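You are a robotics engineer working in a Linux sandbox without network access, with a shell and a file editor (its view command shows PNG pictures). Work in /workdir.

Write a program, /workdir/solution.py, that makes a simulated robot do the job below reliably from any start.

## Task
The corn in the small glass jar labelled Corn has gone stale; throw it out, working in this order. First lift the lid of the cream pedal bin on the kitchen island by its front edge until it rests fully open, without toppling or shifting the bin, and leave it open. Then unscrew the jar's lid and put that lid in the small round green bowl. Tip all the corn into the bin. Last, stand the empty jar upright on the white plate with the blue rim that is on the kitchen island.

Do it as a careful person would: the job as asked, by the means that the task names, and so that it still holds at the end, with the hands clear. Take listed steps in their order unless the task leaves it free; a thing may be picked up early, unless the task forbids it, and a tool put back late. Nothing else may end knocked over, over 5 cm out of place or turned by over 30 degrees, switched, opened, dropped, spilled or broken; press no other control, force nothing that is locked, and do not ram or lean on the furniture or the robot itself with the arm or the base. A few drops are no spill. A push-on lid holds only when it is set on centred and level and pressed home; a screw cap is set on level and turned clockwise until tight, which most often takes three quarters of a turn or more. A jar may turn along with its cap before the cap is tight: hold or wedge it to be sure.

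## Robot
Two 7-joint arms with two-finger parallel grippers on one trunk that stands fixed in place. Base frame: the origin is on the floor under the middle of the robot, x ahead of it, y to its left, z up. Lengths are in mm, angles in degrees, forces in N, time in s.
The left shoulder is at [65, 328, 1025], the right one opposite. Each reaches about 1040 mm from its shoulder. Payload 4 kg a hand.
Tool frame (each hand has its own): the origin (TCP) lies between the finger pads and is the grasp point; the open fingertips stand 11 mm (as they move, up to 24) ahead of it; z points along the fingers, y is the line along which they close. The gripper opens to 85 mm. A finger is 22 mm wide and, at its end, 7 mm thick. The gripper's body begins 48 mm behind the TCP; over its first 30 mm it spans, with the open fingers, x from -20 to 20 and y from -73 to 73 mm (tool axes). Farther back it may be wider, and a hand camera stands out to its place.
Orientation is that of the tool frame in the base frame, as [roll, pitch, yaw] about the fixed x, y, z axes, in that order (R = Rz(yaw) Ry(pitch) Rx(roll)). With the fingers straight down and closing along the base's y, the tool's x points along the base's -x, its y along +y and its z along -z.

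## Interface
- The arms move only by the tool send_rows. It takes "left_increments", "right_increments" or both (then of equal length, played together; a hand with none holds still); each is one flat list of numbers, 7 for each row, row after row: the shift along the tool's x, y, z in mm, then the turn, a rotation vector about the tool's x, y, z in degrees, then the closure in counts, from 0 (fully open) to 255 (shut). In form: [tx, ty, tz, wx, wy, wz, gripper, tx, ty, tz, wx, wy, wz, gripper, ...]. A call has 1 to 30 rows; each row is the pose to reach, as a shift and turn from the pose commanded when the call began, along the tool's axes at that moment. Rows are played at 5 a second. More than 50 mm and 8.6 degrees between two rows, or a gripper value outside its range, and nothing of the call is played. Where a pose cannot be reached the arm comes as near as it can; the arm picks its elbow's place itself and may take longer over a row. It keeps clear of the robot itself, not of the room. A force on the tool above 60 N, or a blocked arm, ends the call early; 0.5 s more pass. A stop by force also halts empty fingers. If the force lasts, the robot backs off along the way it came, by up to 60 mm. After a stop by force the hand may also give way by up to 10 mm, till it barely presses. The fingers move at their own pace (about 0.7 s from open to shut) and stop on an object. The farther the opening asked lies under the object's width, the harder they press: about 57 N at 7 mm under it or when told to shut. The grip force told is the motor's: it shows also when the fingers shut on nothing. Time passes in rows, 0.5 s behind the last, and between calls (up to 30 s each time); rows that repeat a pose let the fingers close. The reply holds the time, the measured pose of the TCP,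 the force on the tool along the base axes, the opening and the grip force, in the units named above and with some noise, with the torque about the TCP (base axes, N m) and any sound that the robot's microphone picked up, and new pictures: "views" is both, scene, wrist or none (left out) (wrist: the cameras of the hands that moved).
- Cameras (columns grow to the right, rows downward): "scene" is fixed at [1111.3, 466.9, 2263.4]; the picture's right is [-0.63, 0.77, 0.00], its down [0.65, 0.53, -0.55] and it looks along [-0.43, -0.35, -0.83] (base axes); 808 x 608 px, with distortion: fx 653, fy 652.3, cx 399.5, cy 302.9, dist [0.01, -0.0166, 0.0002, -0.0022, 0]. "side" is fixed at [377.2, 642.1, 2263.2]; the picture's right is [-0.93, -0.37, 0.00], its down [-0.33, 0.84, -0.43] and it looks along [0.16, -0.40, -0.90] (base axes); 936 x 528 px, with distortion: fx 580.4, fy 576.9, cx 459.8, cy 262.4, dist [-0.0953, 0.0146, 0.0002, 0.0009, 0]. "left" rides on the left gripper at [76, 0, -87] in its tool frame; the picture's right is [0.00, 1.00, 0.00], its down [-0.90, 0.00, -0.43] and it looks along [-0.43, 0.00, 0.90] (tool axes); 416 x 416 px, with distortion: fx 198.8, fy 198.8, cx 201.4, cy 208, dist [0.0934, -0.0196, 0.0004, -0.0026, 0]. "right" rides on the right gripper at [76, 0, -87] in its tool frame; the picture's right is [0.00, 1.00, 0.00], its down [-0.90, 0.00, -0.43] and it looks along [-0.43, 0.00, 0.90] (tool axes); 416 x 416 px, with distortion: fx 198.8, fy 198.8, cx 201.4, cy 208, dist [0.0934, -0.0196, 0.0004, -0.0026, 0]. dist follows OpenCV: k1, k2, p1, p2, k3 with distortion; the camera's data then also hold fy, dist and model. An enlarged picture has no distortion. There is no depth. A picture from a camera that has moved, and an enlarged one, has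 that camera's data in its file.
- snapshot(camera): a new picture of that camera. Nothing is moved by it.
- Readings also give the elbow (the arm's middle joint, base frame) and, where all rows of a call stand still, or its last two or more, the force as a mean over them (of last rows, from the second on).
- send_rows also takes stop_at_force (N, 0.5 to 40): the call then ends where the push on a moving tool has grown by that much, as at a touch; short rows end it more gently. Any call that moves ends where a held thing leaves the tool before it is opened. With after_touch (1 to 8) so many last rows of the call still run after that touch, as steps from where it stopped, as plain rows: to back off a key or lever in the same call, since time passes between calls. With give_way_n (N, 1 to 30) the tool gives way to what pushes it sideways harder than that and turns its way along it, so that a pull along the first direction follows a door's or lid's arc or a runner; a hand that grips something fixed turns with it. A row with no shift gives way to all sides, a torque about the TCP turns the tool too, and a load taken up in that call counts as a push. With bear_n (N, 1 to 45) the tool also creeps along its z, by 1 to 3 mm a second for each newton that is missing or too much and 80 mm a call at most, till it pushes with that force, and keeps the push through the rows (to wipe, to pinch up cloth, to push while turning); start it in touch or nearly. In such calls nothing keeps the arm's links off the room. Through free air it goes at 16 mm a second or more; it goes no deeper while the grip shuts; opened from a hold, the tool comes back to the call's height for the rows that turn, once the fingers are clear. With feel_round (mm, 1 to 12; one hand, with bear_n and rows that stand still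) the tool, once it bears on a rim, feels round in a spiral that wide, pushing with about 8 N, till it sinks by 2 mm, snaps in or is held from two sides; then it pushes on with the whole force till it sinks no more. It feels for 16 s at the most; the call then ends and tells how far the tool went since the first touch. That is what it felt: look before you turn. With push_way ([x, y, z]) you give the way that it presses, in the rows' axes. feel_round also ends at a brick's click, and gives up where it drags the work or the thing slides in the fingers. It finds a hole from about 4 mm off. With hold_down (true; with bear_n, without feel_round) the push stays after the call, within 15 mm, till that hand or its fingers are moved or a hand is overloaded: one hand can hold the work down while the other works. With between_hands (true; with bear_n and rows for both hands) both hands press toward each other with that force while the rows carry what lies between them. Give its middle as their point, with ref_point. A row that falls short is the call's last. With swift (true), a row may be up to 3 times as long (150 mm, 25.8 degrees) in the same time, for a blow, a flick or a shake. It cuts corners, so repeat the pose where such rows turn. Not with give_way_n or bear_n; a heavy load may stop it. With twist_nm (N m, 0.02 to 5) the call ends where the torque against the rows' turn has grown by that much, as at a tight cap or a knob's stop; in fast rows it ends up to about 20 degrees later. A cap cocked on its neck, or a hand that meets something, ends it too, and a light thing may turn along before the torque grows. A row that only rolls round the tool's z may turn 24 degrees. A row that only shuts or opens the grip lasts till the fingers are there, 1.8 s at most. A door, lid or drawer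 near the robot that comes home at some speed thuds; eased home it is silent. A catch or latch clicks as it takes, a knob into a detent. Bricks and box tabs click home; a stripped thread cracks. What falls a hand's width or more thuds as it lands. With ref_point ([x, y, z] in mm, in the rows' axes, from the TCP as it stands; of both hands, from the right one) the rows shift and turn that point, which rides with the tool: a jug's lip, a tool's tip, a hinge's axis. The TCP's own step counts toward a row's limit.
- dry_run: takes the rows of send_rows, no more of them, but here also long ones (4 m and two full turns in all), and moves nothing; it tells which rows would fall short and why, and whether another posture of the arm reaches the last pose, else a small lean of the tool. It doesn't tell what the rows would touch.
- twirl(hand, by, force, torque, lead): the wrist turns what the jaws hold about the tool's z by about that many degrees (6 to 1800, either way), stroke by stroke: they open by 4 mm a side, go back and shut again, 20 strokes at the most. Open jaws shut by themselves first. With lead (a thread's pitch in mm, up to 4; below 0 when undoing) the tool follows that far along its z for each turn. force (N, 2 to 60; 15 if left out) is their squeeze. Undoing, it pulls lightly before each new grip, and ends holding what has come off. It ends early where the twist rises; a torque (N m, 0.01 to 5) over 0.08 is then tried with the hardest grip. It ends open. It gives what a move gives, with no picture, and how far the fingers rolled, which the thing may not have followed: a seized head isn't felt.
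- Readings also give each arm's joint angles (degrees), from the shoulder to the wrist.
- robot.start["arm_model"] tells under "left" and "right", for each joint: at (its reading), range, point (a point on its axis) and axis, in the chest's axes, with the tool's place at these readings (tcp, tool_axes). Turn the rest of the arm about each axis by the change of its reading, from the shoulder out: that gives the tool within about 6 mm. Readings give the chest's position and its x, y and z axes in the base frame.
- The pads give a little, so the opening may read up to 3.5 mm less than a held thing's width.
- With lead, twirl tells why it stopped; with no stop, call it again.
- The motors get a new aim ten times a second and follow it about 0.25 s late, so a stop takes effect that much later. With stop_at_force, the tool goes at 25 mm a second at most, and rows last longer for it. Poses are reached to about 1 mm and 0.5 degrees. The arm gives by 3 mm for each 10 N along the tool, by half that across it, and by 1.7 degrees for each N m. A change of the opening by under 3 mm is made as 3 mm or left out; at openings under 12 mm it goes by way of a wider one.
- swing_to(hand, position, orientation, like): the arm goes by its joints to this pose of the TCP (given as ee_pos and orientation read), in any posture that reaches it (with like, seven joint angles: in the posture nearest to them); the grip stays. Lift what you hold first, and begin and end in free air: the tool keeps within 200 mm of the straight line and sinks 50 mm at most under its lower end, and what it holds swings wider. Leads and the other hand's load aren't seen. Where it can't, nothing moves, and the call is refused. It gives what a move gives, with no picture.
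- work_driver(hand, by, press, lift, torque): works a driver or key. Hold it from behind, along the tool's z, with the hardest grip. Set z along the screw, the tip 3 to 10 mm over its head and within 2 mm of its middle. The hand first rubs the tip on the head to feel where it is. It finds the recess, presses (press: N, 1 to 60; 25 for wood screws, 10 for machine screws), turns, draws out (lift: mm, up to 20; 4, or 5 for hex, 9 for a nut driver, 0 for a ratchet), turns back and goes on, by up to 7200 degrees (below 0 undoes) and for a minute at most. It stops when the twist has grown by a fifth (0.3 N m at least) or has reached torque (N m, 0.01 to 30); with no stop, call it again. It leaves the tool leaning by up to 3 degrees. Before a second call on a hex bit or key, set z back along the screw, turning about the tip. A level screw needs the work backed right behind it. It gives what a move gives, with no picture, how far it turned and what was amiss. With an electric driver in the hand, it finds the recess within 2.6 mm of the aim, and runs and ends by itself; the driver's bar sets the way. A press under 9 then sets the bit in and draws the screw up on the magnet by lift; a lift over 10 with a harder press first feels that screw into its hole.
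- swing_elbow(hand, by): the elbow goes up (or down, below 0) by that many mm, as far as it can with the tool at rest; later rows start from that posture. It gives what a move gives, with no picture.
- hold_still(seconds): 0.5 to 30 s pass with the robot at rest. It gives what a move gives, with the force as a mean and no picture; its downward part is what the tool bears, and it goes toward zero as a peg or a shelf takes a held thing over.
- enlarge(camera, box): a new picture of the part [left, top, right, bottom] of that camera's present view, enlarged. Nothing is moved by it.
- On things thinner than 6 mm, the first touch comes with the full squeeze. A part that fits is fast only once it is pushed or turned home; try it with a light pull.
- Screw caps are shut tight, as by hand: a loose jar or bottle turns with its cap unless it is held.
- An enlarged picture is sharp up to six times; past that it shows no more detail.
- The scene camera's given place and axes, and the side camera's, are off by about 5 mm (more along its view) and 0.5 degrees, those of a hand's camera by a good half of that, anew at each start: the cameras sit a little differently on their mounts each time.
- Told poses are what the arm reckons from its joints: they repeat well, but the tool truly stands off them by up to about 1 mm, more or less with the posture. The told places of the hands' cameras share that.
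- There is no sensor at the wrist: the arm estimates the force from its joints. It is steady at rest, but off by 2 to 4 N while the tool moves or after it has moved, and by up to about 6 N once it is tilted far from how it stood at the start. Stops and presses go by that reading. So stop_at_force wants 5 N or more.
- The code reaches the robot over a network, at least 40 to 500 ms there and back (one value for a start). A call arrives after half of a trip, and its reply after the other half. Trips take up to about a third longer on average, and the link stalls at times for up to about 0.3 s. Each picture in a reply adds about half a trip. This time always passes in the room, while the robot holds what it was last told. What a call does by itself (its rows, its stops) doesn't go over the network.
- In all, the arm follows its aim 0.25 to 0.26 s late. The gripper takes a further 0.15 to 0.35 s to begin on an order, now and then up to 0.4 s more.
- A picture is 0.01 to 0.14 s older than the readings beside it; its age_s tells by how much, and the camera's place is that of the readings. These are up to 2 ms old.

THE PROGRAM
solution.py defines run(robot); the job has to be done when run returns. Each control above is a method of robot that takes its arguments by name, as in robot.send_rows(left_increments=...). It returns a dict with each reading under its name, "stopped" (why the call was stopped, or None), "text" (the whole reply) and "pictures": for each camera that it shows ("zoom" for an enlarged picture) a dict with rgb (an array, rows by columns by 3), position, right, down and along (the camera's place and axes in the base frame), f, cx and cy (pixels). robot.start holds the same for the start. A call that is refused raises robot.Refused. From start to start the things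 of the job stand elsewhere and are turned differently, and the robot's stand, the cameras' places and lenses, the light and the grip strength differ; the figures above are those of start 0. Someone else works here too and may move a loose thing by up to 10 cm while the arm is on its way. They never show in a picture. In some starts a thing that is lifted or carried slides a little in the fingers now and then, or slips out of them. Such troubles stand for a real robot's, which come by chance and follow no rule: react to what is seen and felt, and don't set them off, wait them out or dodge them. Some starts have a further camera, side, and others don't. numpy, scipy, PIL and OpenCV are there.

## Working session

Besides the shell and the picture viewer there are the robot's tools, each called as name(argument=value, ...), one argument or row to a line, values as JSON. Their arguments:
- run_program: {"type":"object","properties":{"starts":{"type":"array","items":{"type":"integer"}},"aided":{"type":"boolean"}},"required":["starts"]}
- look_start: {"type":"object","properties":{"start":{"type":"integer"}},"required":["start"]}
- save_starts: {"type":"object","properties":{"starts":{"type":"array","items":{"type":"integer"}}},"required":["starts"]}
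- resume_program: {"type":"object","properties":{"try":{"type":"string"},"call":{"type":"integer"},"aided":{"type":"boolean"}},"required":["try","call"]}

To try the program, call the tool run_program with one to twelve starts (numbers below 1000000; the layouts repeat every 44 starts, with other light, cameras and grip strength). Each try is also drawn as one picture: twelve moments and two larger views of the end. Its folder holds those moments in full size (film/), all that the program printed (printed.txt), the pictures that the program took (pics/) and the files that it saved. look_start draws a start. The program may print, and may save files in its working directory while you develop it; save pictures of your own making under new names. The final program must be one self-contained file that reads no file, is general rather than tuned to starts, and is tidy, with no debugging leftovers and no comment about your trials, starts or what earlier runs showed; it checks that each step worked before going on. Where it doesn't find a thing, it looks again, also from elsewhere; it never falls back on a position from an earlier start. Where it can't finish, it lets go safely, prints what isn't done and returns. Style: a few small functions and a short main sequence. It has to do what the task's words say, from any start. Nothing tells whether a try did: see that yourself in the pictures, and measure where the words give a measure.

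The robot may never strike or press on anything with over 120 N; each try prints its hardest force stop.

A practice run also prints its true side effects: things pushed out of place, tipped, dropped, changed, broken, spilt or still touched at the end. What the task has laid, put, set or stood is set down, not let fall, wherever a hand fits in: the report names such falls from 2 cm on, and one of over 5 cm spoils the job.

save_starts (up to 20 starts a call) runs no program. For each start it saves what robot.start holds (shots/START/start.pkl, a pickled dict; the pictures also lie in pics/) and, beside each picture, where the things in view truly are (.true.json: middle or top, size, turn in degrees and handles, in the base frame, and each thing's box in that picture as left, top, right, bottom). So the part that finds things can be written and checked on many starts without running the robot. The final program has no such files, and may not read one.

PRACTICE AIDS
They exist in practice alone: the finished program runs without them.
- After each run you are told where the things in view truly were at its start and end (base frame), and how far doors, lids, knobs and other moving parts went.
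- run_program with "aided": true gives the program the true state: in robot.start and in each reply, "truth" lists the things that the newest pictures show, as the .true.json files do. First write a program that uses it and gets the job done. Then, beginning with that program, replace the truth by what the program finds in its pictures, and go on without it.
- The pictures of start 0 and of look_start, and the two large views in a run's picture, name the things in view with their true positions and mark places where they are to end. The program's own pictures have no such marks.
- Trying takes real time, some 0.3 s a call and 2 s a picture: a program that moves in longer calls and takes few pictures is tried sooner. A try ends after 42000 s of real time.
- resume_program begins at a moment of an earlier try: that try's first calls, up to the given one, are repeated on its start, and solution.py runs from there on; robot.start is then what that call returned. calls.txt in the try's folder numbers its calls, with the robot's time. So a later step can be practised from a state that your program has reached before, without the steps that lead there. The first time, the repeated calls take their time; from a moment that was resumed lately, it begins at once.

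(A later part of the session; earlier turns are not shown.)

run_program(
  starts=[3,10,16,26,29,41,132,133,148,150,153,143],
  aided=true,
)

```text
start 3: the program ran to its end; ended at 75 s after 39 calls; force stops 0; side effects: island corn is still touched; picture: runs/031_start3/film.png
truly, at the start (base frame, mm): pedal bin lid middle [699.0, 247.0, 1303.0], turned to -0.0 degrees (shut 0.0, open 94.0); corn storage jar middle [698.0, 653.0, 999.0], turned -44.0 degrees; enamel bowl middle [443.0, 394.0, 961.0], turned 133.0 degrees; pedal bin middle [700.0, 247.0, 1112.0], turned -45.0 degrees; plate middle [897.0, 11.0, 949.0], turned -142.0 degrees; pedal middle [594.0, 141.0, 979.0], turned to -0.0 degrees (shut 0.0, open 6.0); lid middle [700.0, 516.0, 1052.0], turned -55.0 degrees; red peas storage jar middle [700.0, 516.0, 999.0], turned -55.0 degrees
truly, at the end (base frame, mm): pedal bin lid middle [805.0, 352.0, 1414.0], turned to 94.0 degrees (shut 0.0, open 94.0); corn storage jar middle [377.0, 333.0, 1069.0], turned -87.0 degrees; enamel bowl middle [443.0, 394.0, 961.0], turned 133.0 degrees; pedal bin middle [700.0, 247.0, 1112.0], turned -45.0 degrees; plate middle [897.0, 11.0, 949.0], turned -142.0 degrees; lid middle [377.0, 332.0, 1123.0], turned -87.0 degrees; pedal middle [594.0, 141.0, 979.0], turned to -0.0 degrees (shut 0.0, open 6.0); lid middle [700.0, 516.0, 1052.0], turned -55.0 degrees; red peas storage jar middle [700.0, 516.0, 999.0], turned -55.0 degrees
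truly, parts that move: pedal bin lid turns from 0 (shut) to 94 (open) degrees: -0 at the start, -0 to 94 on the way, 94 at the end; pedal turns from 0 (shut) to 6 (open) degrees: -0 at the start, -0 to -0 on the way, -0 at the end

start 10: the program ran to its end; ended at 68 s after 41 calls; force stops 0; side effects: island corn is still touched; picture: runs/031_start10/film.png
truly, at the start (base frame, mm): pedal bin lid middle [664.0, 282.0, 1303.0], turned to -0.0 degrees (shut 0.0, open 94.0); corn storage jar middle [654.0, 675.0, 999.0], turned -55.0 degrees; enamel bowl middle [459.0, 467.0, 961.0], turned 52.0 degrees; pedal bin middle [665.0, 283.0, 1112.0], turned -45.0 degrees; plate middle [937.0, -36.0, 949.0], turned -118.0 degrees; pedal middle [559.0, 177.0, 979.0], turned to -0.0 degrees (shut 0.0, open 6.0); lid middle [665.0, 552.0, 1052.0], turned -55.0 degrees; red peas storage jar middle [665.0, 552.0, 999.0], turned -55.0 degrees; lid middle [654.0, 675.0, 1052.0], turned -55.0 degrees
truly, at the end (base frame, mm): pedal bin lid middle [769.0, 387.0, 1414.0], turned to 94.0 degrees (shut 0.0, open 94.0); corn storage jar middle [382.0, 330.0, 1067.0], turned -100.0 degrees; enamel bowl middle [459.0, 467.0, 961.0], turned 52.0 degrees; pedal bin middle [665.0, 283.0, 1112.0], turned -45.0 degrees; plate middle [937.0, -36.0, 949.0], turned -118.0 degrees; lid middle [382.0, 330.0, 1120.0], turned -100.0 degrees; pedal middle [559.0, 177.0, 979.0], turned to -0.0 degrees (shut 0.0, open 6.0); lid middle [665.0, 552.0, 1052.0], turned -55.0 degrees; red peas storage jar middle [665.0, 552.0, 999.0], turned -55.0 degrees
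truly, parts that move: pedal bin lid turns from 0 (shut) to 94 (open) degrees: -0 at the start, -0 to 94 on the way, 94 at the end; pedal turns from 0 (shut) to 6 (open) degrees: -0 at the start, -0 to -0 on the way, -0 at the end

start 16: the program ran to its end; ended at 67 s after 41 calls; force stops 0; side effects: island corn is still touched; picture: runs/031_start16/film.png
truly, at the start (base frame, mm): pedal bin lid middle [664.0, -1.0, 1303.0], turned to -0.0 degrees (shut 0.0, open 94.0); corn storage jar middle [654.0, 392.0, 999.0], turned -55.0 degrees; enamel bowl middle [479.0, 187.0, 961.0], turned 50.0 degrees; pedal bin middle [665.0, 0.0, 1112.0], turned -45.0 degrees; plate middle [904.0, -293.0, 949.0], turned 18.0 degrees; lid middle [654.0, 392.0, 1052.0], turned -55.0 degrees; lid middle [665.0, 269.0, 1052.0], turned -55.0 degrees; red peas storage jar middle [665.0, 269.0, 999.0], turned -55.0 degrees; pedal middle [559.0, -106.0, 979.0], turned to -0.0 degrees (shut 0.0, open 6.0)
truly, at the end (base frame, mm): pedal bin lid middle [769.0, 105.0, 1414.0], turned to 94.0 degrees (shut 0.0, open 94.0); corn storage jar middle [380.0, 330.0, 1068.0], turned -76.0 degrees; enamel bowl middle [479.0, 187.0, 961.0], turned 50.0 degrees; pedal bin middle [665.0, 0.0, 1112.0], turned -45.0 degrees; plate middle [904.0, -293.0, 949.0], turned 18.0 degrees; lid middle [380.0, 330.0, 1121.0], turned -76.0 degrees; lid middle [665.0, 269.0, 1052.0], turned -55.0 degrees; red peas storage jar middle [665.0, 269.0, 999.0], turned -55.0 degrees; pestle middle [775.0, 228.0, 961.0], turned -135.0 degrees
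truly, parts that move: pedal bin lid turns from 0 (shut) to 94 (open) degrees: -0 at the start, -0 to 94 on the way, 94 at the end; pedal turns from 0 (shut) to 6 (open) degrees: -0 at the start, -0 to -0 on the way, -0 at the end

start 26: the program ran to its end; ended at 88 s after 41 calls; force stops 0; side effects: island corn is still touched; picture: runs/031_start26/film.png
truly, at the start (base frame, mm): pedal bin lid middle [664.0, -1.0, 1303.0], turned to -0.0 degrees (shut 0.0, open 94.0); corn storage jar middle [654.0, 392.0, 999.0], turned -55.0 degrees; enamel bowl middle [499.0, 161.0, 961.0], turned -50.0 degrees; pedal bin middle [665.0, 0.0, 1112.0], turned -45.0 degrees; plate middle [961.0, -323.0, 949.0], turned -74.0 degrees; lid middle [654.0, 392.0, 1052.0], turned -55.0 degrees; lid middle [665.0, 269.0, 1052.0], turned -55.0 degrees; red peas storage jar middle [665.0, 269.0, 999.0], turned -55.0 degrees; pedal middle [559.0, -106.0, 979.0], turned to -0.0 degrees (shut 0.0, open 6.0)
truly, at the end (base frame, mm): pedal bin lid middle [769.0, 105.0, 1414.0], turned to 94.0 degrees (shut 0.0, open 94.0); corn storage jar middle [380.0, 330.0, 1068.0], turned -76.0 degrees; enamel bowl middle [499.0, 161.0, 961.0], turned -50.0 degrees; pedal bin middle [665.0, 0.0, 1112.0], turned -45.0 degrees; plate middle [961.0, -323.0, 949.0], turned -74.0 degrees; lid middle [381.0, 330.0, 1122.0], turned -76.0 degrees; lid middle [665.0, 269.0, 1052.0], turned -55.0 degrees; red peas storage jar middle [665.0, 269.0, 999.0], turned -55.0 degrees; pestle middle [775.0, 228.0, 961.0], turned -135.0 degrees
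truly, parts that move: pedal bin lid turns from 0 (shut) to 94 (open) degrees: -0 at the start, -0 to 94 on the way, 94 at the end; pedal turns from 0 (shut) to 6 (open) degrees: -0 at the start, -0 to -0 on the way, -0 at the end

start 29: the program ran to its end; ended at 83 s after 41 calls; force stops 0; side effects: island corn is still touched; picture: runs/031_start29/film.png
truly, at the start (base frame, mm): pedal bin lid middle [664.0, 211.0, 1303.0], turned to -0.0 degrees (shut 0.0, open 94.0); corn storage jar middle [654.0, 605.0, 999.0], turned -55.0 degrees; enamel bowl middle [482.0, 394.0, 961.0], turned 148.0 degrees; pedal bin middle [665.0, 212.0, 1112.0], turned -45.0 degrees; plate middle [942.0, -127.0, 949.0], turned -112.0 degrees; pedal middle [559.0, 106.0, 979.0], turned to -0.0 degrees (shut 0.0, open 6.0); lid middle [665.0, 481.0, 1052.0], turned -55.0 degrees; red peas storage jar middle [665.0, 481.0, 999.0], turned -55.0 degrees; lid middle [654.0, 605.0, 1052.0], turned -55.0 degrees
truly, at the end (base frame, mm): pedal bin lid middle [769.0, 317.0, 1414.0], turned to 94.0 degrees (shut 0.0, open 94.0); corn storage jar middle [379.0, 331.0, 1069.0], turned -96.0 degrees; enamel bowl middle [482.0, 394.0, 961.0], turned 148.0 degrees; pedal bin middle [665.0, 212.0, 1112.0], turned -45.0 degrees; plate middle [942.0, -127.0, 949.0], turned -112.0 degrees; lid middle [379.0, 331.0, 1123.0], turned -96.0 degrees; pedal middle [559.0, 106.0, 979.0], turned to -0.0 degrees (shut 0.0, open 6.0); lid middle [665.0, 481.0, 1052.0], turned -55.0 degrees; red peas storage jar middle [665.0, 481.0, 999.0], turned -55.0 degrees; pestle middle [775.0, 440.0, 961.0], turned -135.0 degrees
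truly, parts that move: pedal bin lid turns from 0 (shut) to 94 (open) degrees: -0 at the start, -0 to 94 on the way, 94 at the end; pedal turns from 0 (shut) to 6 (open) degrees: -0 at the start, -0 to -0 on the way, -0 at the end

start 41: the program ran to its end; ended at 73 s after 39 calls; force stops 0; side effects: island corn is still touched; picture: runs/031_start41/film.png
truly, at the start (base frame, mm): pedal bin lid middle [664.0, 211.0, 1303.0], turned to -0.0 degrees (shut 0.0, open 94.0); corn storage jar middle [654.0, 605.0, 999.0], turned -55.0 degrees; enamel bowl middle [530.0, 431.0, 961.0], turned -138.0 degrees; pedal bin middle [665.0, 212.0, 1112.0], turned -45.0 degrees; plate middle [928.0, -81.0, 949.0], turned 172.0 degrees; pedal middle [559.0, 106.0, 979.0], turned to -0.0 degrees (shut 0.0, open 6.0); lid middle [665.0, 481.0, 1052.0], turned -55.0 degrees; red peas storage jar middle [665.0, 481.0, 999.0], turned -55.0 degrees; lid middle [654.0, 605.0, 1052.0], turned -55.0 degrees
truly, at the end (base frame, mm): pedal bin lid middle [769.0, 317.0, 1414.0], turned to 94.0 degrees (shut 0.0, open 94.0); corn storage jar middle [379.0, 332.0, 1069.0], turned -95.0 degrees; enamel bowl middle [530.0, 431.0, 961.0], turned -138.0 degrees; pedal bin middle [665.0, 212.0, 1112.0], turned -45.0 degrees; plate middle [928.0, -81.0, 949.0], turned 172.0 degrees; lid middle [379.0, 332.0, 1122.0], turned -95.0 degrees; pedal middle [559.0, 106.0, 979.0], turned to -0.0 degrees (shut 0.0, open 6.0); lid middle [665.0, 481.0, 1052.0], turned -55.0 degrees; red peas storage jar middle [665.0, 481.0, 999.0], turned -55.0 degrees; pestle middle [775.0, 440.0, 961.0], turned -135.0 degrees
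truly, parts that move: pedal bin lid turns from 0 (shut) to 94 (open) degrees: -0 at the start, -0 to 94 on the way, 94 at the end; pedal turns from 0 (shut) to 6 (open) degrees: -0 at the start, -0 to -0 on the way, -0 at the end

start 132: the program ran to its end; ended at 70 s after 41 calls; force stops 0; side effects: island corn is still touched; picture: runs/031_start132/film.png
truly, at the start (base frame, mm): pedal bin lid middle [664.0, 211.0, 1303.0], turned to -0.0 degrees (shut 0.0, open 94.0); corn storage jar middle [593.0, 549.0, 999.0], turned -41.0 degrees; enamel bowl middle [435.0, 388.0, 961.0], turned 150.0 degrees; pedal bin middle [665.0, 212.0, 1112.0], turned -45.0 degrees; plate middle [997.0, -126.0, 949.0], turned 174.0 degrees; lid middle [593.0, 549.0, 1052.0], turned -41.0 degrees; pedal middle [559.0, 106.0, 979.0], turned to -0.0 degrees (shut 0.0, open 6.0); lid middle [665.0, 481.0, 1052.0], turned -55.0 degrees; red peas storage jar middle [665.0, 481.0, 999.0], turned -55.0 degrees
truly, at the end (base frame, mm): pedal bin lid middle [769.0, 317.0, 1414.0], turned to 94.0 degrees (shut 0.0, open 94.0); corn storage jar middle [382.0, 330.0, 1069.0], turned -79.0 degrees; enamel bowl middle [435.0, 388.0, 961.0], turned 150.0 degrees; pedal bin middle [665.0, 212.0, 1112.0], turned -45.0 degrees; plate middle [997.0, -126.0, 949.0], turned 174.0 degrees; lid middle [382.0, 330.0, 1122.0], turned -79.0 degrees; pedal middle [559.0, 106.0, 979.0], turned to -0.0 degrees (shut 0.0, open 6.0); lid middle [665.0, 481.0, 1052.0], turned -55.0 degrees; red peas storage jar middle [665.0, 481.0, 999.0], turned -55.0 degrees; pestle middle [775.0, 440.0, 961.0], turned -135.0 degrees
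truly, parts that move: pedal bin lid turns from 0 (shut) to 94 (open) degrees: -0 at the start, -0 to 94 on the way, 94 at the end; pedal turns from 0 (shut) to 6 (open) degrees: -0 at the start, -0 to -0 on the way, -0 at the end

start 133: the program ran to its end; ended at 69 s after 41 calls; force stops 0; side effects: island corn is still touched; picture: runs/031_start133/film.png
truly, at the start (base frame, mm): pedal bin lid middle [699.0, 176.0, 1303.0], turned to -0.0 degrees (shut 0.0, open 94.0); corn storage jar middle [689.0, 569.0, 999.0], turned -55.0 degrees; enamel bowl middle [523.0, 375.0, 961.0], turned -34.0 degrees; pedal bin middle [700.0, 177.0, 1112.0], turned -45.0 degrees; plate middle [963.0, -119.0, 949.0], turned 66.0 degrees; lid middle [700.0, 445.0, 1052.0], turned -55.0 degrees; red peas storage jar middle [700.0, 445.0, 999.0], turned -55.0 degrees; pedal middle [594.0, 71.0, 979.0], turned to -0.0 degrees (shut 0.0, open 6.0); lid middle [689.0, 569.0, 1052.0], turned -55.0 degrees
truly, at the end (base frame, mm): pedal bin lid middle [805.0, 281.0, 1414.0], turned to 94.0 degrees (shut 0.0, open 94.0); corn storage jar middle [381.0, 332.0, 1067.0], turned -90.0 degrees; enamel bowl middle [523.0, 375.0, 961.0], turned -34.0 degrees; pedal bin middle [700.0, 177.0, 1112.0], turned -45.0 degrees; plate middle [963.0, -119.0, 949.0], turned 66.0 degrees; lid middle [381.0, 331.0, 1121.0], turned -90.0 degrees; lid middle [700.0, 445.0, 1052.0], turned -55.0 degrees; red peas storage jar middle [700.0, 445.0, 999.0], turned -55.0 degrees; pedal middle [594.0, 71.0, 979.0], turned to -0.0 degrees (shut 0.0, open 6.0)
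truly, parts that move: pedal bin lid turns from 0 (shut) to 94 (open) degrees: -0 at the start, -0 to 94 on the way, 94 at the end; pedal turns from 0 (shut) to 6 (open) degrees: -0 at the start, -0 to -0 on the way, -0 at the end

start 148: the program ran to its end; ended at 76 s after 41 calls; force stops 0; side effects: island corn is still touched; picture: runs/031_start148/film.png
truly, at the start (base frame, mm): pedal bin lid middle [664.0, -1.0, 1303.0], turned to -0.0 degrees (shut 0.0, open 94.0); corn storage jar middle [654.0, 392.0, 999.0], turned -55.0 degrees; enamel bowl middle [479.0, 187.0, 961.0], turned 50.0 degrees; pedal bin middle [665.0, 0.0, 1112.0], turned -45.0 degrees; plate middle [904.0, -293.0, 949.0], turned 18.0 degrees; lid middle [654.0, 392.0, 1052.0], turned -55.0 degrees; lid middle [665.0, 269.0, 1052.0], turned -55.0 degrees; red peas storage jar middle [665.0, 269.0, 999.0], turned -55.0 degrees; pedal middle [559.0, -106.0, 979.0], turned to -0.0 degrees (shut 0.0, open 6.0)
truly, at the end (base frame, mm): pedal bin lid middle [769.0, 105.0, 1414.0], turned to 94.0 degrees (shut 0.0, open 94.0); corn storage jar middle [382.0, 331.0, 1066.0], turned -76.0 degrees; enamel bowl middle [479.0, 187.0, 961.0], turned 50.0 degrees; pedal bin middle [665.0, 0.0, 1112.0], turned -45.0 degrees; plate middle [904.0, -293.0, 949.0], turned 18.0 degrees; lid middle [382.0, 331.0, 1120.0], turned -76.0 degrees; lid middle [665.0, 269.0, 1052.0], turned -55.0 degrees; red peas storage jar middle [665.0, 269.0, 999.0], turned -55.0 degrees; pestle middle [775.0, 228.0, 961.0], turned -135.0 degrees
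truly, parts that move: pedal bin lid turns from 0 (shut) to 94 (open) degrees: -0 at the start, -0 to 94 on the way, 94 at the end; pedal turns from 0 (shut) to 6 (open) degrees: -0 at the start, -0 to -0 on the way, -0 at the end

start 150: the program ran to its end; ended at 66 s after 41 calls; force stops 0; side effects: island corn is still touched; picture: runs/031_start150/film.png
truly, at the start (base frame, mm): pedal bin lid middle [629.0, 247.0, 1303.0], turned to -0.0 degrees (shut 0.0, open 94.0); corn storage jar middle [619.0, 640.0, 999.0], turned -55.0 degrees; enamel bowl middle [451.0, 441.0, 961.0], turned -13.0 degrees; pedal bin middle [629.0, 247.0, 1112.0], turned -45.0 degrees; plate middle [888.0, -17.0, 949.0], turned 6.0 degrees; pedal middle [523.0, 141.0, 979.0], turned to -0.0 degrees (shut 0.0, open 6.0); lid middle [629.0, 516.0, 1052.0], turned -55.0 degrees; red peas storage jar middle [629.0, 516.0, 999.0], turned -55.0 degrees; lid middle [619.0, 640.0, 1052.0], turned -55.0 degrees; pestle middle [740.0, 476.0, 961.0], turned -135.0 degrees
truly, at the end (base frame, mm): pedal bin lid middle [734.0, 352.0, 1414.0], turned to 94.0 degrees (shut 0.0, open 94.0); corn storage jar middle [381.0, 331.0, 1068.0], turned -99.0 degrees; enamel bowl middle [451.0, 441.0, 961.0], turned -13.0 degrees; pedal bin middle [629.0, 247.0, 1112.0], turned -45.0 degrees; plate middle [888.0, -17.0, 949.0], turned 6.0 degrees; lid middle [382.0, 331.0, 1121.0], turned -99.0 degrees; pedal middle [523.0, 141.0, 979.0], turned to -0.0 degrees (shut 0.0, open 6.0); lid middle [629.0, 516.0, 1052.0], turned -55.0 degrees; red peas storage jar middle [629.0, 516.0, 999.0], turned -55.0 degrees; pestle middle [740.0, 476.0, 961.0], turned -135.0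 degrees
truly, parts that move: pedal bin lid turns from 0 (shut) to 94 (open) degrees: -0 at the start, -0 to 94 on the way, 94 at the end; pedal turns from 0 (shut) to 6 (open) degrees: -0 at the start, -0 to -0 on the way, -0 at the end

start 153: the program ran to its end; ended at 100 s after 57 calls; force stops 0; side effects: island corn is still touched; picture: runs/031_start153/film.png
truly, at the start (base frame, mm): pedal bin lid middle [699.0, 176.0, 1303.0], turned to -0.0 degrees (shut 0.0, open 94.0); corn storage jar middle [689.0, 569.0, 999.0], turned -55.0 degrees; enamel bowl middle [508.0, 344.0, 961.0], turned -99.0 degrees; pedal bin middle [700.0, 177.0, 1112.0], turned -45.0 degrees; plate middle [902.0, -95.0, 949.0], turned -116.0 degrees; lid middle [700.0, 445.0, 1052.0], turned -55.0 degrees; red peas storage jar middle [700.0, 445.0, 999.0], turned -55.0 degrees; pedal middle [594.0, 71.0, 979.0], turned to -0.0 degrees (shut 0.0, open 6.0); lid middle [689.0, 569.0, 1052.0], turned -55.0 degrees
truly, at the end (base frame, mm): pedal bin lid middle [805.0, 281.0, 1414.0], turned to 94.0 degrees (shut 0.0, open 94.0); corn storage jar middle [379.0, 332.0, 1066.0], turned -97.0 degrees; enamel bowl middle [508.0, 344.0, 961.0], turned -99.0 degrees; pedal bin middle [700.0, 177.0, 1112.0], turned -45.0 degrees; plate middle [902.0, -95.0, 949.0], turned -116.0 degrees; lid middle [379.0, 332.0, 1119.0], turned -97.0 degrees; lid middle [700.0, 445.0, 1052.0], turned -55.0 degrees; pedal middle [594.0, 71.0, 979.0], turned to -0.0 degrees (shut 0.0, open 6.0); red peas storage jar middle [700.0, 445.0, 999.0], turned -55.0 degrees
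truly, parts that move: pedal bin lid turns from 0 (shut) to 94 (open) degrees: -0 at the start, -0 to 94 on the way, 94 at the end; pedal turns from 0 (shut) to 6 (open) degrees: -0 at the start, -0 to -0 on the way, -0 at the end

start 143: the program ran to its end; ended at 68 s after 39 calls; force stops 0; side effects: island corn is still touched; picture: runs/031_start143/film.png
truly, at the start (base frame, mm): pedal bin lid middle [699.0, 247.0, 1303.0], turned to -0.0 degrees (shut 0.0, open 94.0); corn storage jar middle [689.0, 640.0, 999.0], turned -55.0 degrees; enamel bowl middle [523.0, 382.0, 961.0], turned 37.0 degrees; pedal bin middle [700.0, 247.0, 1112.0], turned -45.0 degrees; plate middle [983.0, -98.0, 949.0], turned 32.0 degrees; pedal middle [594.0, 141.0, 979.0], turned to -0.0 degrees (shut 0.0, open 6.0); lid middle [700.0, 516.0, 1052.0], turned -55.0 degrees; red peas storage jar middle [700.0, 516.0, 999.0], turned -55.0 degrees; lid middle [689.0, 640.0, 1052.0], turned -55.0 degrees
truly, at the end (base frame, mm): pedal bin lid middle [805.0, 352.0, 1414.0], turned to 94.0 degrees (shut 0.0, open 94.0); corn storage jar middle [380.0, 331.0, 1067.0], turned -96.0 degrees; enamel bowl middle [523.0, 382.0, 961.0], turned 37.0 degrees; pedal bin middle [700.0, 247.0, 1112.0], turned -45.0 degrees; plate middle [983.0, -98.0, 949.0], turned 32.0 degrees; lid middle [380.0, 331.0, 1121.0], turned -96.0 degrees; pedal middle [594.0, 141.0, 979.0], turned to -0.0 degrees (shut 0.0, open 6.0); lid middle [700.0, 516.0, 1052.0], turned -55.0 degrees; red peas storage jar middle [700.0, 516.0, 999.0], turned -55.0 degrees
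truly, parts that move: pedal bin lid turns from 0 (shut) to 94 (open) degrees: -0 at the start, -0 to 94 on the way, 94 at the end; pedal turns from 0 (shut) to 6 (open) degrees: -0 at the start, -0 to -0 on the way, -0 at the end
```

```bash
cd /workdir; cp final_v5.py solution.py; for d in runs/031*; do echo "$d: $(grep -c 'fetch_jar/grasp' $d/dev.txt) grasps; $(grep -E 'left the tool' $d/dev.txt | sed 's/unscrew.//; s/take_jar.//; s/ q \[[^]]*\]//' | cut -c1-110)"; done
```

```text
runs/031_start10: 1 grasps; 
runs/031_start132: 1 grasps; 
runs/031_start133: 1 grasps; 
runs/031_start143: 1 grasps; 
runs/031_start148: 1 grasps; 
runs/031_start150: 1 grasps; 
runs/031_start153: 2 grasps; 34 fetch_jar/shift/move 63.4 l [689.2, 568.6, 1119.8] op 21.7 stopped in row 4 (left hand): the held thing lef
runs/031_start16: 1 grasps; 
runs/031_start26: 1 grasps; 
runs/031_start29: 1 grasps; 
runs/031_start3: 1 grasps; 
runs/031_start41: 1 grasps; 
```

```bash
cd /workdir; mv final_v5.py rejected_low_carry.py; cp final_v4.py main.py; cp final_v4.py solution.py; cmp solution.py runs/028_start145/solution.py && echo "solution.py == program of run 028"; grep -n "135 \* UP\|peas" solution.py
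```

```text
solution.py == program of run 028
507:    left.shift(135 * UP, step=20)
```

run_program(
  starts=[202,203,204,205,207,208,209,210,215,217],
)

```text
start 202: the program ran to its end; ended at 199 s after 88 calls; force stops 0; side effects: none; picture: runs/032_start202/film.png
truly, at the start (base frame, mm): pedal bin lid middle [664.0, -1.0, 1303.0], turned to -0.0 degrees (shut 0.0, open 94.0); corn storage jar middle [654.0, 392.0, 999.0], turned -55.0 degrees; enamel bowl middle [499.0, 161.0, 961.0], turned -50.0 degrees; pedal bin middle [665.0, 0.0, 1112.0], turned -45.0 degrees; plate middle [961.0, -323.0, 949.0], turned -74.0 degrees; lid middle [654.0, 392.0, 1052.0], turned -55.0 degrees; lid middle [665.0, 269.0, 1052.0], turned -55.0 degrees; red peas storage jar middle [665.0, 269.0, 999.0], turned -55.0 degrees; pedal middle [559.0, -106.0, 979.0], turned to -0.0 degrees (shut 0.0, open 6.0)
truly, at the end (base frame, mm): pedal bin lid middle [769.0, 105.0, 1414.0], turned to 94.0 degrees (shut 0.0, open 94.0); corn storage jar middle [962.0, -322.0, 1003.0], turned -150.0 degrees; enamel bowl middle [500.0, 161.0, 961.0], turned -48.0 degrees; pedal bin middle [665.0, 0.0, 1112.0], turned -45.0 degrees; plate middle [961.0, -323.0, 949.0], turned -74.0 degrees; nutmeg grater middle [1039.0, -106.0, 948.0], turned 143.0 degrees; pedal middle [559.0, -106.0, 979.0], turned to -0.0 degrees (shut 0.0, open 6.0); lid middle [501.0, 162.0, 953.0], turned -125.0 degrees; lid middle [665.0, 269.0, 1052.0], turned -55.0 degrees; wooden mortar middle [905.0, 57.0, 993.0], turned 135.0 degrees; red peas storage jar middle [665.0, 269.0, 999.0], turned -55.0 degrees
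truly, parts that move: pedal bin lid turns from 0 (shut) to 94 (open) degrees: -0 at the start, -0 to 94 on the way, 94 at the end; pedal turns from 0 (shut) to 6 (open) degrees: -0 at the start, -0 to -0 on the way, -0 at the end

start 203: the program ran to its end; ended at 173 s after 88 calls; force stops 0; side effects: none; picture: runs/032_start203/film.png
truly, at the start (base frame, mm): pedal bin lid middle [664.0, -1.0, 1303.0], turned to -0.0 degrees (shut 0.0, open 94.0); corn storage jar middle [628.0, 371.0, 999.0], turned -41.0 degrees; enamel bowl middle [468.0, 208.0, 961.0], turned -55.0 degrees; pedal bin middle [665.0, 0.0, 1112.0], turned -45.0 degrees; plate middle [963.0, -300.0, 949.0], turned -67.0 degrees; lid middle [628.0, 371.0, 1052.0], turned -41.0 degrees; lid middle [665.0, 269.0, 1052.0], turned -55.0 degrees; red peas storage jar middle [665.0, 269.0, 999.0], turned -55.0 degrees; pedal middle [559.0, -106.0, 979.0], turned to -0.0 degrees (shut 0.0, open 6.0)
truly, at the end (base frame, mm): pedal bin lid middle [769.0, 105.0, 1414.0], turned to 94.0 degrees (shut 0.0, open 94.0); corn storage jar middle [963.0, -302.0, 1003.0], turned -134.0 degrees; enamel bowl middle [469.0, 208.0, 961.0], turned -55.0 degrees; pedal bin middle [665.0, 0.0, 1112.0], turned -45.0 degrees; plate middle [963.0, -300.0, 949.0], turned -67.0 degrees; lid middle [469.0, 208.0, 953.0], turned -110.0 degrees; nutmeg grater middle [1039.0, -106.0, 948.0], turned 143.0 degrees; pedal middle [559.0, -106.0, 979.0], turned to -0.0 degrees (shut 0.0, open 6.0); lid middle [665.0, 269.0, 1052.0], turned -55.0 degrees; wooden mortar middle [905.0, 57.0, 993.0], turned 135.0 degrees; red peas storage jar middle [665.0, 269.0, 999.0], turned -55.0 degrees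; nutmeg middle [1160.0, -71.0, 950.0], turned 135.0 degrees; cocoa ball middle [1103.0, 0.0, 956.0], turned 135.0 degrees
truly, parts that move: pedal bin lid turns from 0 (shut) to 94 (open) degrees: -0 at the start, -0 to 94 on the way, 94 at the end; pedal turns from 0 (shut) to 6 (open) degrees: -0 at the start, -0 to -0 on the way, -0 at the end

start 204: the program ran to its end; ended at 188 s after 90 calls; force stops 0; side effects: none; picture: runs/032_start204/film.png
truly, at the start (base frame, mm): pedal bin lid middle [664.0, -1.0, 1303.0], turned to -0.0 degrees (shut 0.0, open 94.0); corn storage jar middle [654.0, 392.0, 999.0], turned -55.0 degrees; enamel bowl middle [483.0, 196.0, 961.0], turned 143.0 degrees; pedal bin middle [665.0, 0.0, 1112.0], turned -45.0 degrees; plate middle [945.0, -259.0, 949.0], turned -49.0 degrees; lid middle [654.0, 392.0, 1052.0], turned -55.0 degrees; lid middle [665.0, 269.0, 1052.0], turned -55.0 degrees; red peas storage jar middle [665.0, 269.0, 999.0], turned -55.0 degrees; pedal middle [559.0, -106.0, 979.0], turned to -0.0 degrees (shut 0.0, open 6.0)
truly, at the end (base frame, mm): pedal bin lid middle [769.0, 105.0, 1414.0], turned to 94.0 degrees (shut 0.0, open 94.0); corn storage jar middle [943.0, -254.0, 1003.0], turned -146.0 degrees; enamel bowl middle [483.0, 196.0, 961.0], turned 142.0 degrees; pedal bin middle [665.0, 0.0, 1112.0], turned -45.0 degrees; plate middle [945.0, -259.0, 949.0], turned -49.0 degrees; pedal middle [559.0, -106.0, 979.0], turned to -0.0 degrees (shut 0.0, open 6.0); nutmeg grater middle [1039.0, -106.0, 948.0], turned 143.0 degrees; lid middle [483.0, 194.0, 953.0], turned -127.0 degrees; wooden mortar middle [905.0, 57.0, 993.0], turned 135.0 degrees;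 lid middle [665.0, 269.0, 1052.0], turned -55.0 degrees; red peas storage jar middle [665.0, 269.0, 999.0], turned -55.0 degrees; cocoa ball middle [1103.0, 0.0, 956.0], turned 135.0 degrees; nutmeg middle [1160.0, -71.0, 950.0], turned 135.0 degrees
truly, parts that move: pedal bin lid turns from 0 (shut) to 94 (open) degrees: -0 at the start, -0 to 94 on the way, 94 at the end; pedal turns from 0 (shut) to 6 (open) degrees: -0 at the start, -0 to -0 on the way, -0 at the end

start 205: the program ran to its end; ended at 164 s after 88 calls; force stops 0; side effects: none; picture: runs/032_start205/film.png
truly, at the start (base frame, mm): pedal bin lid middle [664.0, 211.0, 1303.0], turned to -0.0 degrees (shut 0.0, open 94.0); corn storage jar middle [654.0, 605.0, 999.0], turned -55.0 degrees; enamel bowl middle [482.0, 394.0, 961.0], turned 148.0 degrees; pedal bin middle [665.0, 212.0, 1112.0], turned -45.0 degrees; plate middle [942.0, -127.0, 949.0], turned -112.0 degrees; pedal middle [559.0, 106.0, 979.0], turned to -0.0 degrees (shut 0.0, open 6.0); lid middle [665.0, 481.0, 1052.0], turned -55.0 degrees; red peas storage jar middle [665.0, 481.0, 999.0], turned -55.0 degrees; lid middle [654.0, 605.0, 1052.0], turned -55.0 degrees
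truly, at the end (base frame, mm): pedal bin lid middle [769.0, 317.0, 1414.0], turned to 94.0 degrees (shut 0.0, open 94.0); corn storage jar middle [939.0, -129.0, 1003.0], turned -153.0 degrees; enamel bowl middle [483.0, 395.0, 961.0], turned 148.0 degrees; pedal bin middle [665.0, 212.0, 1112.0], turned -45.0 degrees; plate middle [942.0, -127.0, 949.0], turned -112.0 degrees; lid middle [483.0, 395.0, 953.0], turned -145.0 degrees; lid middle [665.0, 481.0, 1052.0], turned -55.0 degrees; red peas storage jar middle [665.0, 481.0, 999.0], turned -55.0 degrees; pedal middle [559.0, 106.0, 979.0], turned to -0.0 degrees (shut 0.0, open 6.0); nutmeg grater middle [1039.0, 106.0, 948.0], turned 143.0 degrees
truly, parts that move: pedal bin lid turns from 0 (shut) to 94 (open) degrees: -0 at the start, -0 to 94 on the way, 94 at the end; pedal turns from 0 (shut) to 6 (open) degrees: -0 at the start, -0 to -0 on the way, -0 at the end

start 207: the program ran to its end; ended at 154 s after 88 calls; force stops 0; side effects: none; picture: runs/032_start207/film.png
truly, at the start (base frame, mm): pedal bin lid middle [632.0, 231.0, 1303.0], turned to -0.0 degrees (shut 0.0, open 94.0); corn storage jar middle [654.0, 605.0, 999.0], turned -55.0 degrees; enamel bowl middle [427.0, 371.0, 961.0], turned 153.0 degrees; pedal bin middle [633.0, 231.0, 1112.0], turned -47.0 degrees; plate middle [867.0, -55.0, 949.0], turned -32.0 degrees; pedal middle [523.0, 129.0, 979.0], turned to -0.0 degrees (shut 0.0, open 6.0); lid middle [665.0, 481.0, 1052.0], turned -55.0 degrees; red peas storage jar middle [665.0, 481.0, 999.0], turned -55.0 degrees; lid middle [654.0, 605.0, 1052.0], turned -55.0 degrees
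truly, at the end (base frame, mm): pedal bin lid middle [741.0, 332.0, 1414.0], turned to 94.0 degrees (shut 0.0, open 94.0); corn storage jar middle [867.0, -58.0, 1003.0], turned -147.0 degrees; enamel bowl middle [427.0, 369.0, 961.0], turned 153.0 degrees; pedal bin middle [633.0, 231.0, 1112.0], turned -47.0 degrees; plate middle [867.0, -55.0, 949.0], turned -32.0 degrees; lid middle [428.0, 367.0, 953.0], turned -145.0 degrees; pedal middle [523.0, 129.0, 979.0], turned to -0.0 degrees (shut 0.0, open 6.0); lid middle [665.0, 481.0, 1052.0], turned -55.0 degrees; red peas storage jar middle [665.0, 481.0, 999.0], turned -55.0 degrees; nutmeg grater middle [1039.0, 106.0, 948.0], turned 143.0 degrees; wooden mortar middle [905.0, 269.0, 993.0], turned 135.0 degrees
truly, parts that move: pedal bin lid turns from 0 (shut) to 94 (open) degrees: -0 at the start, -0 to 94 on the way, 94 at the end; pedal turns from 0 (shut) to 6 (open) degrees: -0 at the start, -0 to -0 on the way, -0 at the end

start 208: the program ran to its end; ended at 200 s after 92 calls; force stops 0; side effects: none; picture: runs/032_start208/film.png
truly, at the start (base frame, mm): pedal bin lid middle [629.0, 247.0, 1303.0], turned to -0.0 degrees (shut 0.0, open 94.0); corn storage jar middle [619.0, 640.0, 999.0], turned -55.0 degrees; enamel bowl middle [385.0, 384.0, 961.0], turned -152.0 degrees; pedal bin middle [629.0, 247.0, 1112.0], turned -45.0 degrees; plate middle [861.0, -23.0, 949.0], turned -63.0 degrees; pedal middle [523.0, 141.0, 979.0], turned to -0.0 degrees (shut 0.0, open 6.0); lid middle [629.0, 516.0, 1052.0], turned -55.0 degrees; red peas storage jar middle [629.0, 516.0, 999.0], turned -55.0 degrees; lid middle [619.0, 640.0, 1052.0], turned -55.0 degrees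; pestle middle [740.0, 476.0, 961.0], turned -135.0 degrees
truly, at the end (base frame, mm): pedal bin lid middle [734.0, 352.0, 1414.0], turned to 94.0 degrees (shut 0.0, open 94.0); corn storage jar middle [864.0, -19.0, 1003.0], turned -145.0 degrees; enamel bowl middle [386.0, 384.0, 961.0], turned -152.0 degrees; pedal bin middle [629.0, 247.0, 1112.0], turned -45.0 degrees; plate middle [861.0, -23.0, 949.0], turned -63.0 degrees; lid middle [386.0, 385.0, 953.0], turned -150.0 degrees; lid middle [629.0, 516.0, 1052.0], turned -55.0 degrees; pedal middle [523.0, 141.0, 979.0], turned to -0.0 degrees (shut 0.0, open 6.0); red peas storage jar middle [629.0, 516.0, 999.0], turned -55.0 degrees; nutmeg grater middle [1004.0, 141.0, 948.0], turned 143.0 degrees; wooden mortar middle [870.0, 304.0, 993.0], turned 135.0 degrees
truly, parts that move: pedal bin lid turns from 0 (shut) to 94 (open) degrees: -0 at the start, -0 to 94 on the way, 94 at the end; pedal turns from 0 (shut) to 6 (open) degrees: -0 at the start, -0 to -0 on the way, -0 at the end

start 209: the program ran to its end; ended at 174 s after 88 calls; force stops 0; side effects: none; picture: runs/032_start209/film.png
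truly, at the start (base frame, mm): pedal bin lid middle [735.0, 211.0, 1303.0], turned to -0.0 degrees (shut 0.0, open 94.0); corn storage jar middle [725.0, 605.0, 999.0], turned -55.0 degrees; enamel bowl middle [583.0, 365.0, 961.0], turned -128.0 degrees; pedal bin middle [735.0, 212.0, 1112.0], turned -45.0 degrees; plate middle [965.0, -90.0, 949.0], turned 118.0 degrees; pedal middle [629.0, 106.0, 979.0], turned to -0.0 degrees (shut 0.0, open 6.0); lid middle [735.0, 481.0, 1052.0], turned -55.0 degrees; red peas storage jar middle [735.0, 481.0, 999.0], turned -55.0 degrees; lid middle [725.0, 605.0, 1052.0], turned -55.0 degrees
truly, at the end (base frame, mm): pedal bin lid middle [840.0, 317.0, 1414.0], turned to 94.0 degrees (shut 0.0, open 94.0); corn storage jar middle [961.0, -85.0, 1003.0], turned -150.0 degrees; enamel bowl middle [582.0, 365.0, 961.0], turned -128.0 degrees; pedal bin middle [735.0, 212.0, 1112.0], turned -45.0 degrees; plate middle [965.0, -90.0, 949.0], turned 119.0 degrees; pedal middle [629.0, 106.0, 979.0], turned to -0.0 degrees (shut 0.0, open 6.0); lid middle [582.0, 365.0, 953.0], turned -143.0 degrees; nutmeg grater middle [1110.0, 106.0, 948.0], turned 143.0 degrees; lid middle [735.0, 481.0, 1052.0], turned -55.0 degrees; red peas storage jar middle [735.0, 481.0, 999.0], turned -55.0 degrees; wooden mortar middle [976.0, 269.0, 993.0], turned 135.0 degrees
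truly, parts that move: pedal bin lid turns from 0 (shut) to 94 (open) degrees: -0 at the start, -0 to 94 on the way, 94 at the end; pedal turns from 0 (shut) to 6 (open) degrees: -0 at the start, -0 to -0 on the way, -0 at the end

start 210: the program ran to its end; ended at 163 s after 88 calls; force stops 0; side effects: none; picture: runs/032_start210/film.png
truly, at the start (base frame, mm): pedal bin lid middle [664.0, -1.0, 1303.0], turned to -0.0 degrees (shut 0.0, open 94.0); corn storage jar middle [654.0, 392.0, 999.0], turned -55.0 degrees; enamel bowl middle [544.0, 188.0, 961.0], turned 142.0 degrees; pedal bin middle [665.0, 0.0, 1112.0], turned -45.0 degrees; plate middle [930.0, -268.0, 949.0], turned 79.0 degrees; lid middle [654.0, 392.0, 1052.0], turned -55.0 degrees; lid middle [665.0, 269.0, 1052.0], turned -55.0 degrees; red peas storage jar middle [665.0, 269.0, 999.0], turned -55.0 degrees; pedal middle [559.0, -106.0, 979.0], turned to -0.0 degrees (shut 0.0, open 6.0)
truly, at the end (base frame, mm): pedal bin lid middle [769.0, 105.0, 1414.0], turned to 94.0 degrees (shut 0.0, open 94.0); corn storage jar middle [923.0, -263.0, 1003.0], turned -148.0 degrees; enamel bowl middle [544.0, 188.0, 961.0], turned 141.0 degrees; pedal bin middle [665.0, 0.0, 1112.0], turned -45.0 degrees; plate middle [930.0, -268.0, 949.0], turned 79.0 degrees; pedal middle [559.0, -106.0, 979.0], turned to -0.0 degrees (shut 0.0, open 6.0); nutmeg grater middle [1039.0, -106.0, 948.0], turned 143.0 degrees; wooden mortar middle [905.0, 57.0, 993.0], turned 135.0 degrees; lid middle [545.0, 187.0, 953.0], turned -128.0 degrees; lid middle [665.0, 269.0, 1052.0], turned -55.0 degrees; red peas storage jar middle [665.0, 269.0, 999.0], turned -55.0 degrees
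truly, parts that move: pedal bin lid turns from 0 (shut) to 94 (open) degrees: -0 at the start, -0 to 94 on the way, 94 at the end; pedal turns from 0 (shut) to 6 (open) degrees: -0 at the start, -0 to -0 on the way, -0 at the end

start 215: the program ran to its end; ended at 166 s after 88 calls; force stops 0; side effects: none; picture: runs/032_start215/film.png
truly, at the start (base frame, mm): pedal bin lid middle [664.0, -1.0, 1303.0], turned to -0.0 degrees (shut 0.0, open 94.0); corn storage jar middle [654.0, 392.0, 999.0], turned -55.0 degrees; enamel bowl middle [460.0, 120.0, 961.0], turned -114.0 degrees; pedal bin middle [665.0, 0.0, 1112.0], turned -45.0 degrees; plate middle [976.0, -272.0, 949.0], turned -138.0 degrees; lid middle [654.0, 392.0, 1052.0], turned -55.0 degrees; lid middle [665.0, 269.0, 1052.0], turned -55.0 degrees; red peas storage jar middle [665.0, 269.0, 999.0], turned -55.0 degrees; pedal middle [559.0, -106.0, 979.0], turned to -0.0 degrees (shut 0.0, open 6.0)
truly, at the end (base frame, mm): pedal bin lid middle [769.0, 105.0, 1414.0], turned to 94.0 degrees (shut 0.0, open 94.0); corn storage jar middle [975.0, -273.0, 1003.0], turned -148.0 degrees; enamel bowl middle [461.0, 120.0, 961.0], turned -113.0 degrees; pedal bin middle [665.0, 0.0, 1112.0], turned -45.0 degrees; plate middle [976.0, -272.0, 949.0], turned -138.0 degrees; nutmeg grater middle [1039.0, -106.0, 948.0], turned 143.0 degrees; pedal middle [559.0, -106.0, 979.0], turned to -0.0 degrees (shut 0.0, open 6.0); wooden mortar middle [905.0, 57.0, 993.0], turned 135.0 degrees; lid middle [665.0, 269.0, 1052.0], turned -55.0 degrees; lid middle [462.0, 119.0, 953.0], turned -126.0 degrees; red peas storage jar middle [665.0, 269.0, 999.0], turned -55.0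 degrees; cocoa ball middle [1103.0, 0.0, 956.0], turned 135.0 degrees; nutmeg middle [1160.0, -71.0, 950.0], turned 135.0 degrees
truly, parts that move: pedal bin lid turns from 0 (shut) to 94 (open) degrees: -0 at the start, -0 to 94 on the way, 94 at the end; pedal turns from 0 (shut) to 6 (open) degrees: -0 at the start, -0 to -0 on the way, -0 at the end

start 217: the program ran to its end; ended at 171 s after 90 calls; force stops 0; side effects: none; picture: runs/032_start217/film.png
truly, at the start (base frame, mm): pedal bin lid middle [664.0, 211.0, 1303.0], turned to -0.0 degrees (shut 0.0, open 94.0); corn storage jar middle [654.0, 605.0, 999.0], turned -55.0 degrees; enamel bowl middle [530.0, 431.0, 961.0], turned -138.0 degrees; pedal bin middle [665.0, 212.0, 1112.0], turned -45.0 degrees; plate middle [928.0, -81.0, 949.0], turned 172.0 degrees; pedal middle [559.0, 106.0, 979.0], turned to -0.0 degrees (shut 0.0, open 6.0); lid middle [665.0, 481.0, 1052.0], turned -55.0 degrees; red peas storage jar middle [665.0, 481.0, 999.0], turned -55.0 degrees; lid middle [654.0, 605.0, 1052.0], turned -55.0 degrees
truly, at the end (base frame, mm): pedal bin lid middle [769.0, 317.0, 1414.0], turned to 94.0 degrees (shut 0.0, open 94.0); corn storage jar middle [930.0, -81.0, 1003.0], turned -151.0 degrees; enamel bowl middle [530.0, 431.0, 961.0], turned -138.0 degrees; pedal bin middle [665.0, 212.0, 1112.0], turned -45.0 degrees; plate middle [928.0, -81.0, 949.0], turned 172.0 degrees; lid middle [529.0, 431.0, 953.0], turned -144.0 degrees; lid middle [665.0, 481.0, 1052.0], turned -55.0 degrees; pedal middle [559.0, 106.0, 979.0], turned to -0.0 degrees (shut 0.0, open 6.0); red peas storage jar middle [665.0, 481.0, 999.0], turned -55.0 degrees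; nutmeg grater middle [1039.0, 106.0, 948.0], turned 143.0 degrees; wooden mortar middle [905.0, 269.0, 993.0], turned 135.0 degrees
truly, parts that move: pedal bin lid turns from 0 (shut) to 94 (open) degrees: -0 at the start, -0 to 94 on the way, 94 at the end; pedal turns from 0 (shut) to 6 (open) degrees: -0 at the start, -0 to -0 on the way, -0 at the end
```

```bash
cd /workdir; cmp solution.py runs/032_start217/solution.py && cmp solution.py runs/028_start145/solution.py && echo "solution.py == program of runs 028 and 032"; echo "printed: [$(cat runs/032*/printed.txt)]"; grep -nE "truth|_say|imread|pickle|json" solution.py; python3 - <<'E'
import glob,cv2,numpy as np
rows=[]
for d in sorted(glob.glob('runs/032_*')):
    r=sorted(glob.glob(d+'/pics/*_right.png'))[-1]; l=sorted(glob.glob(d+'/pics/*_left.png'))[-1]
    im=np.vstack([cv2.resize(cv2.imread(f)[60:360,58:358],(240,240)) for f in (l,r)])
    cv2.putText(im,d.split('start')[1],(4,18),0,.6,(0,255,255),2); rows.append(im)
cv2.imwrite('v/ends.png',np.vstack([np.hstack(rows[:5]),np.hstack(rows[5:])]))
E
```

```text
solution.py == program of runs 028 and 032
printed: []
```

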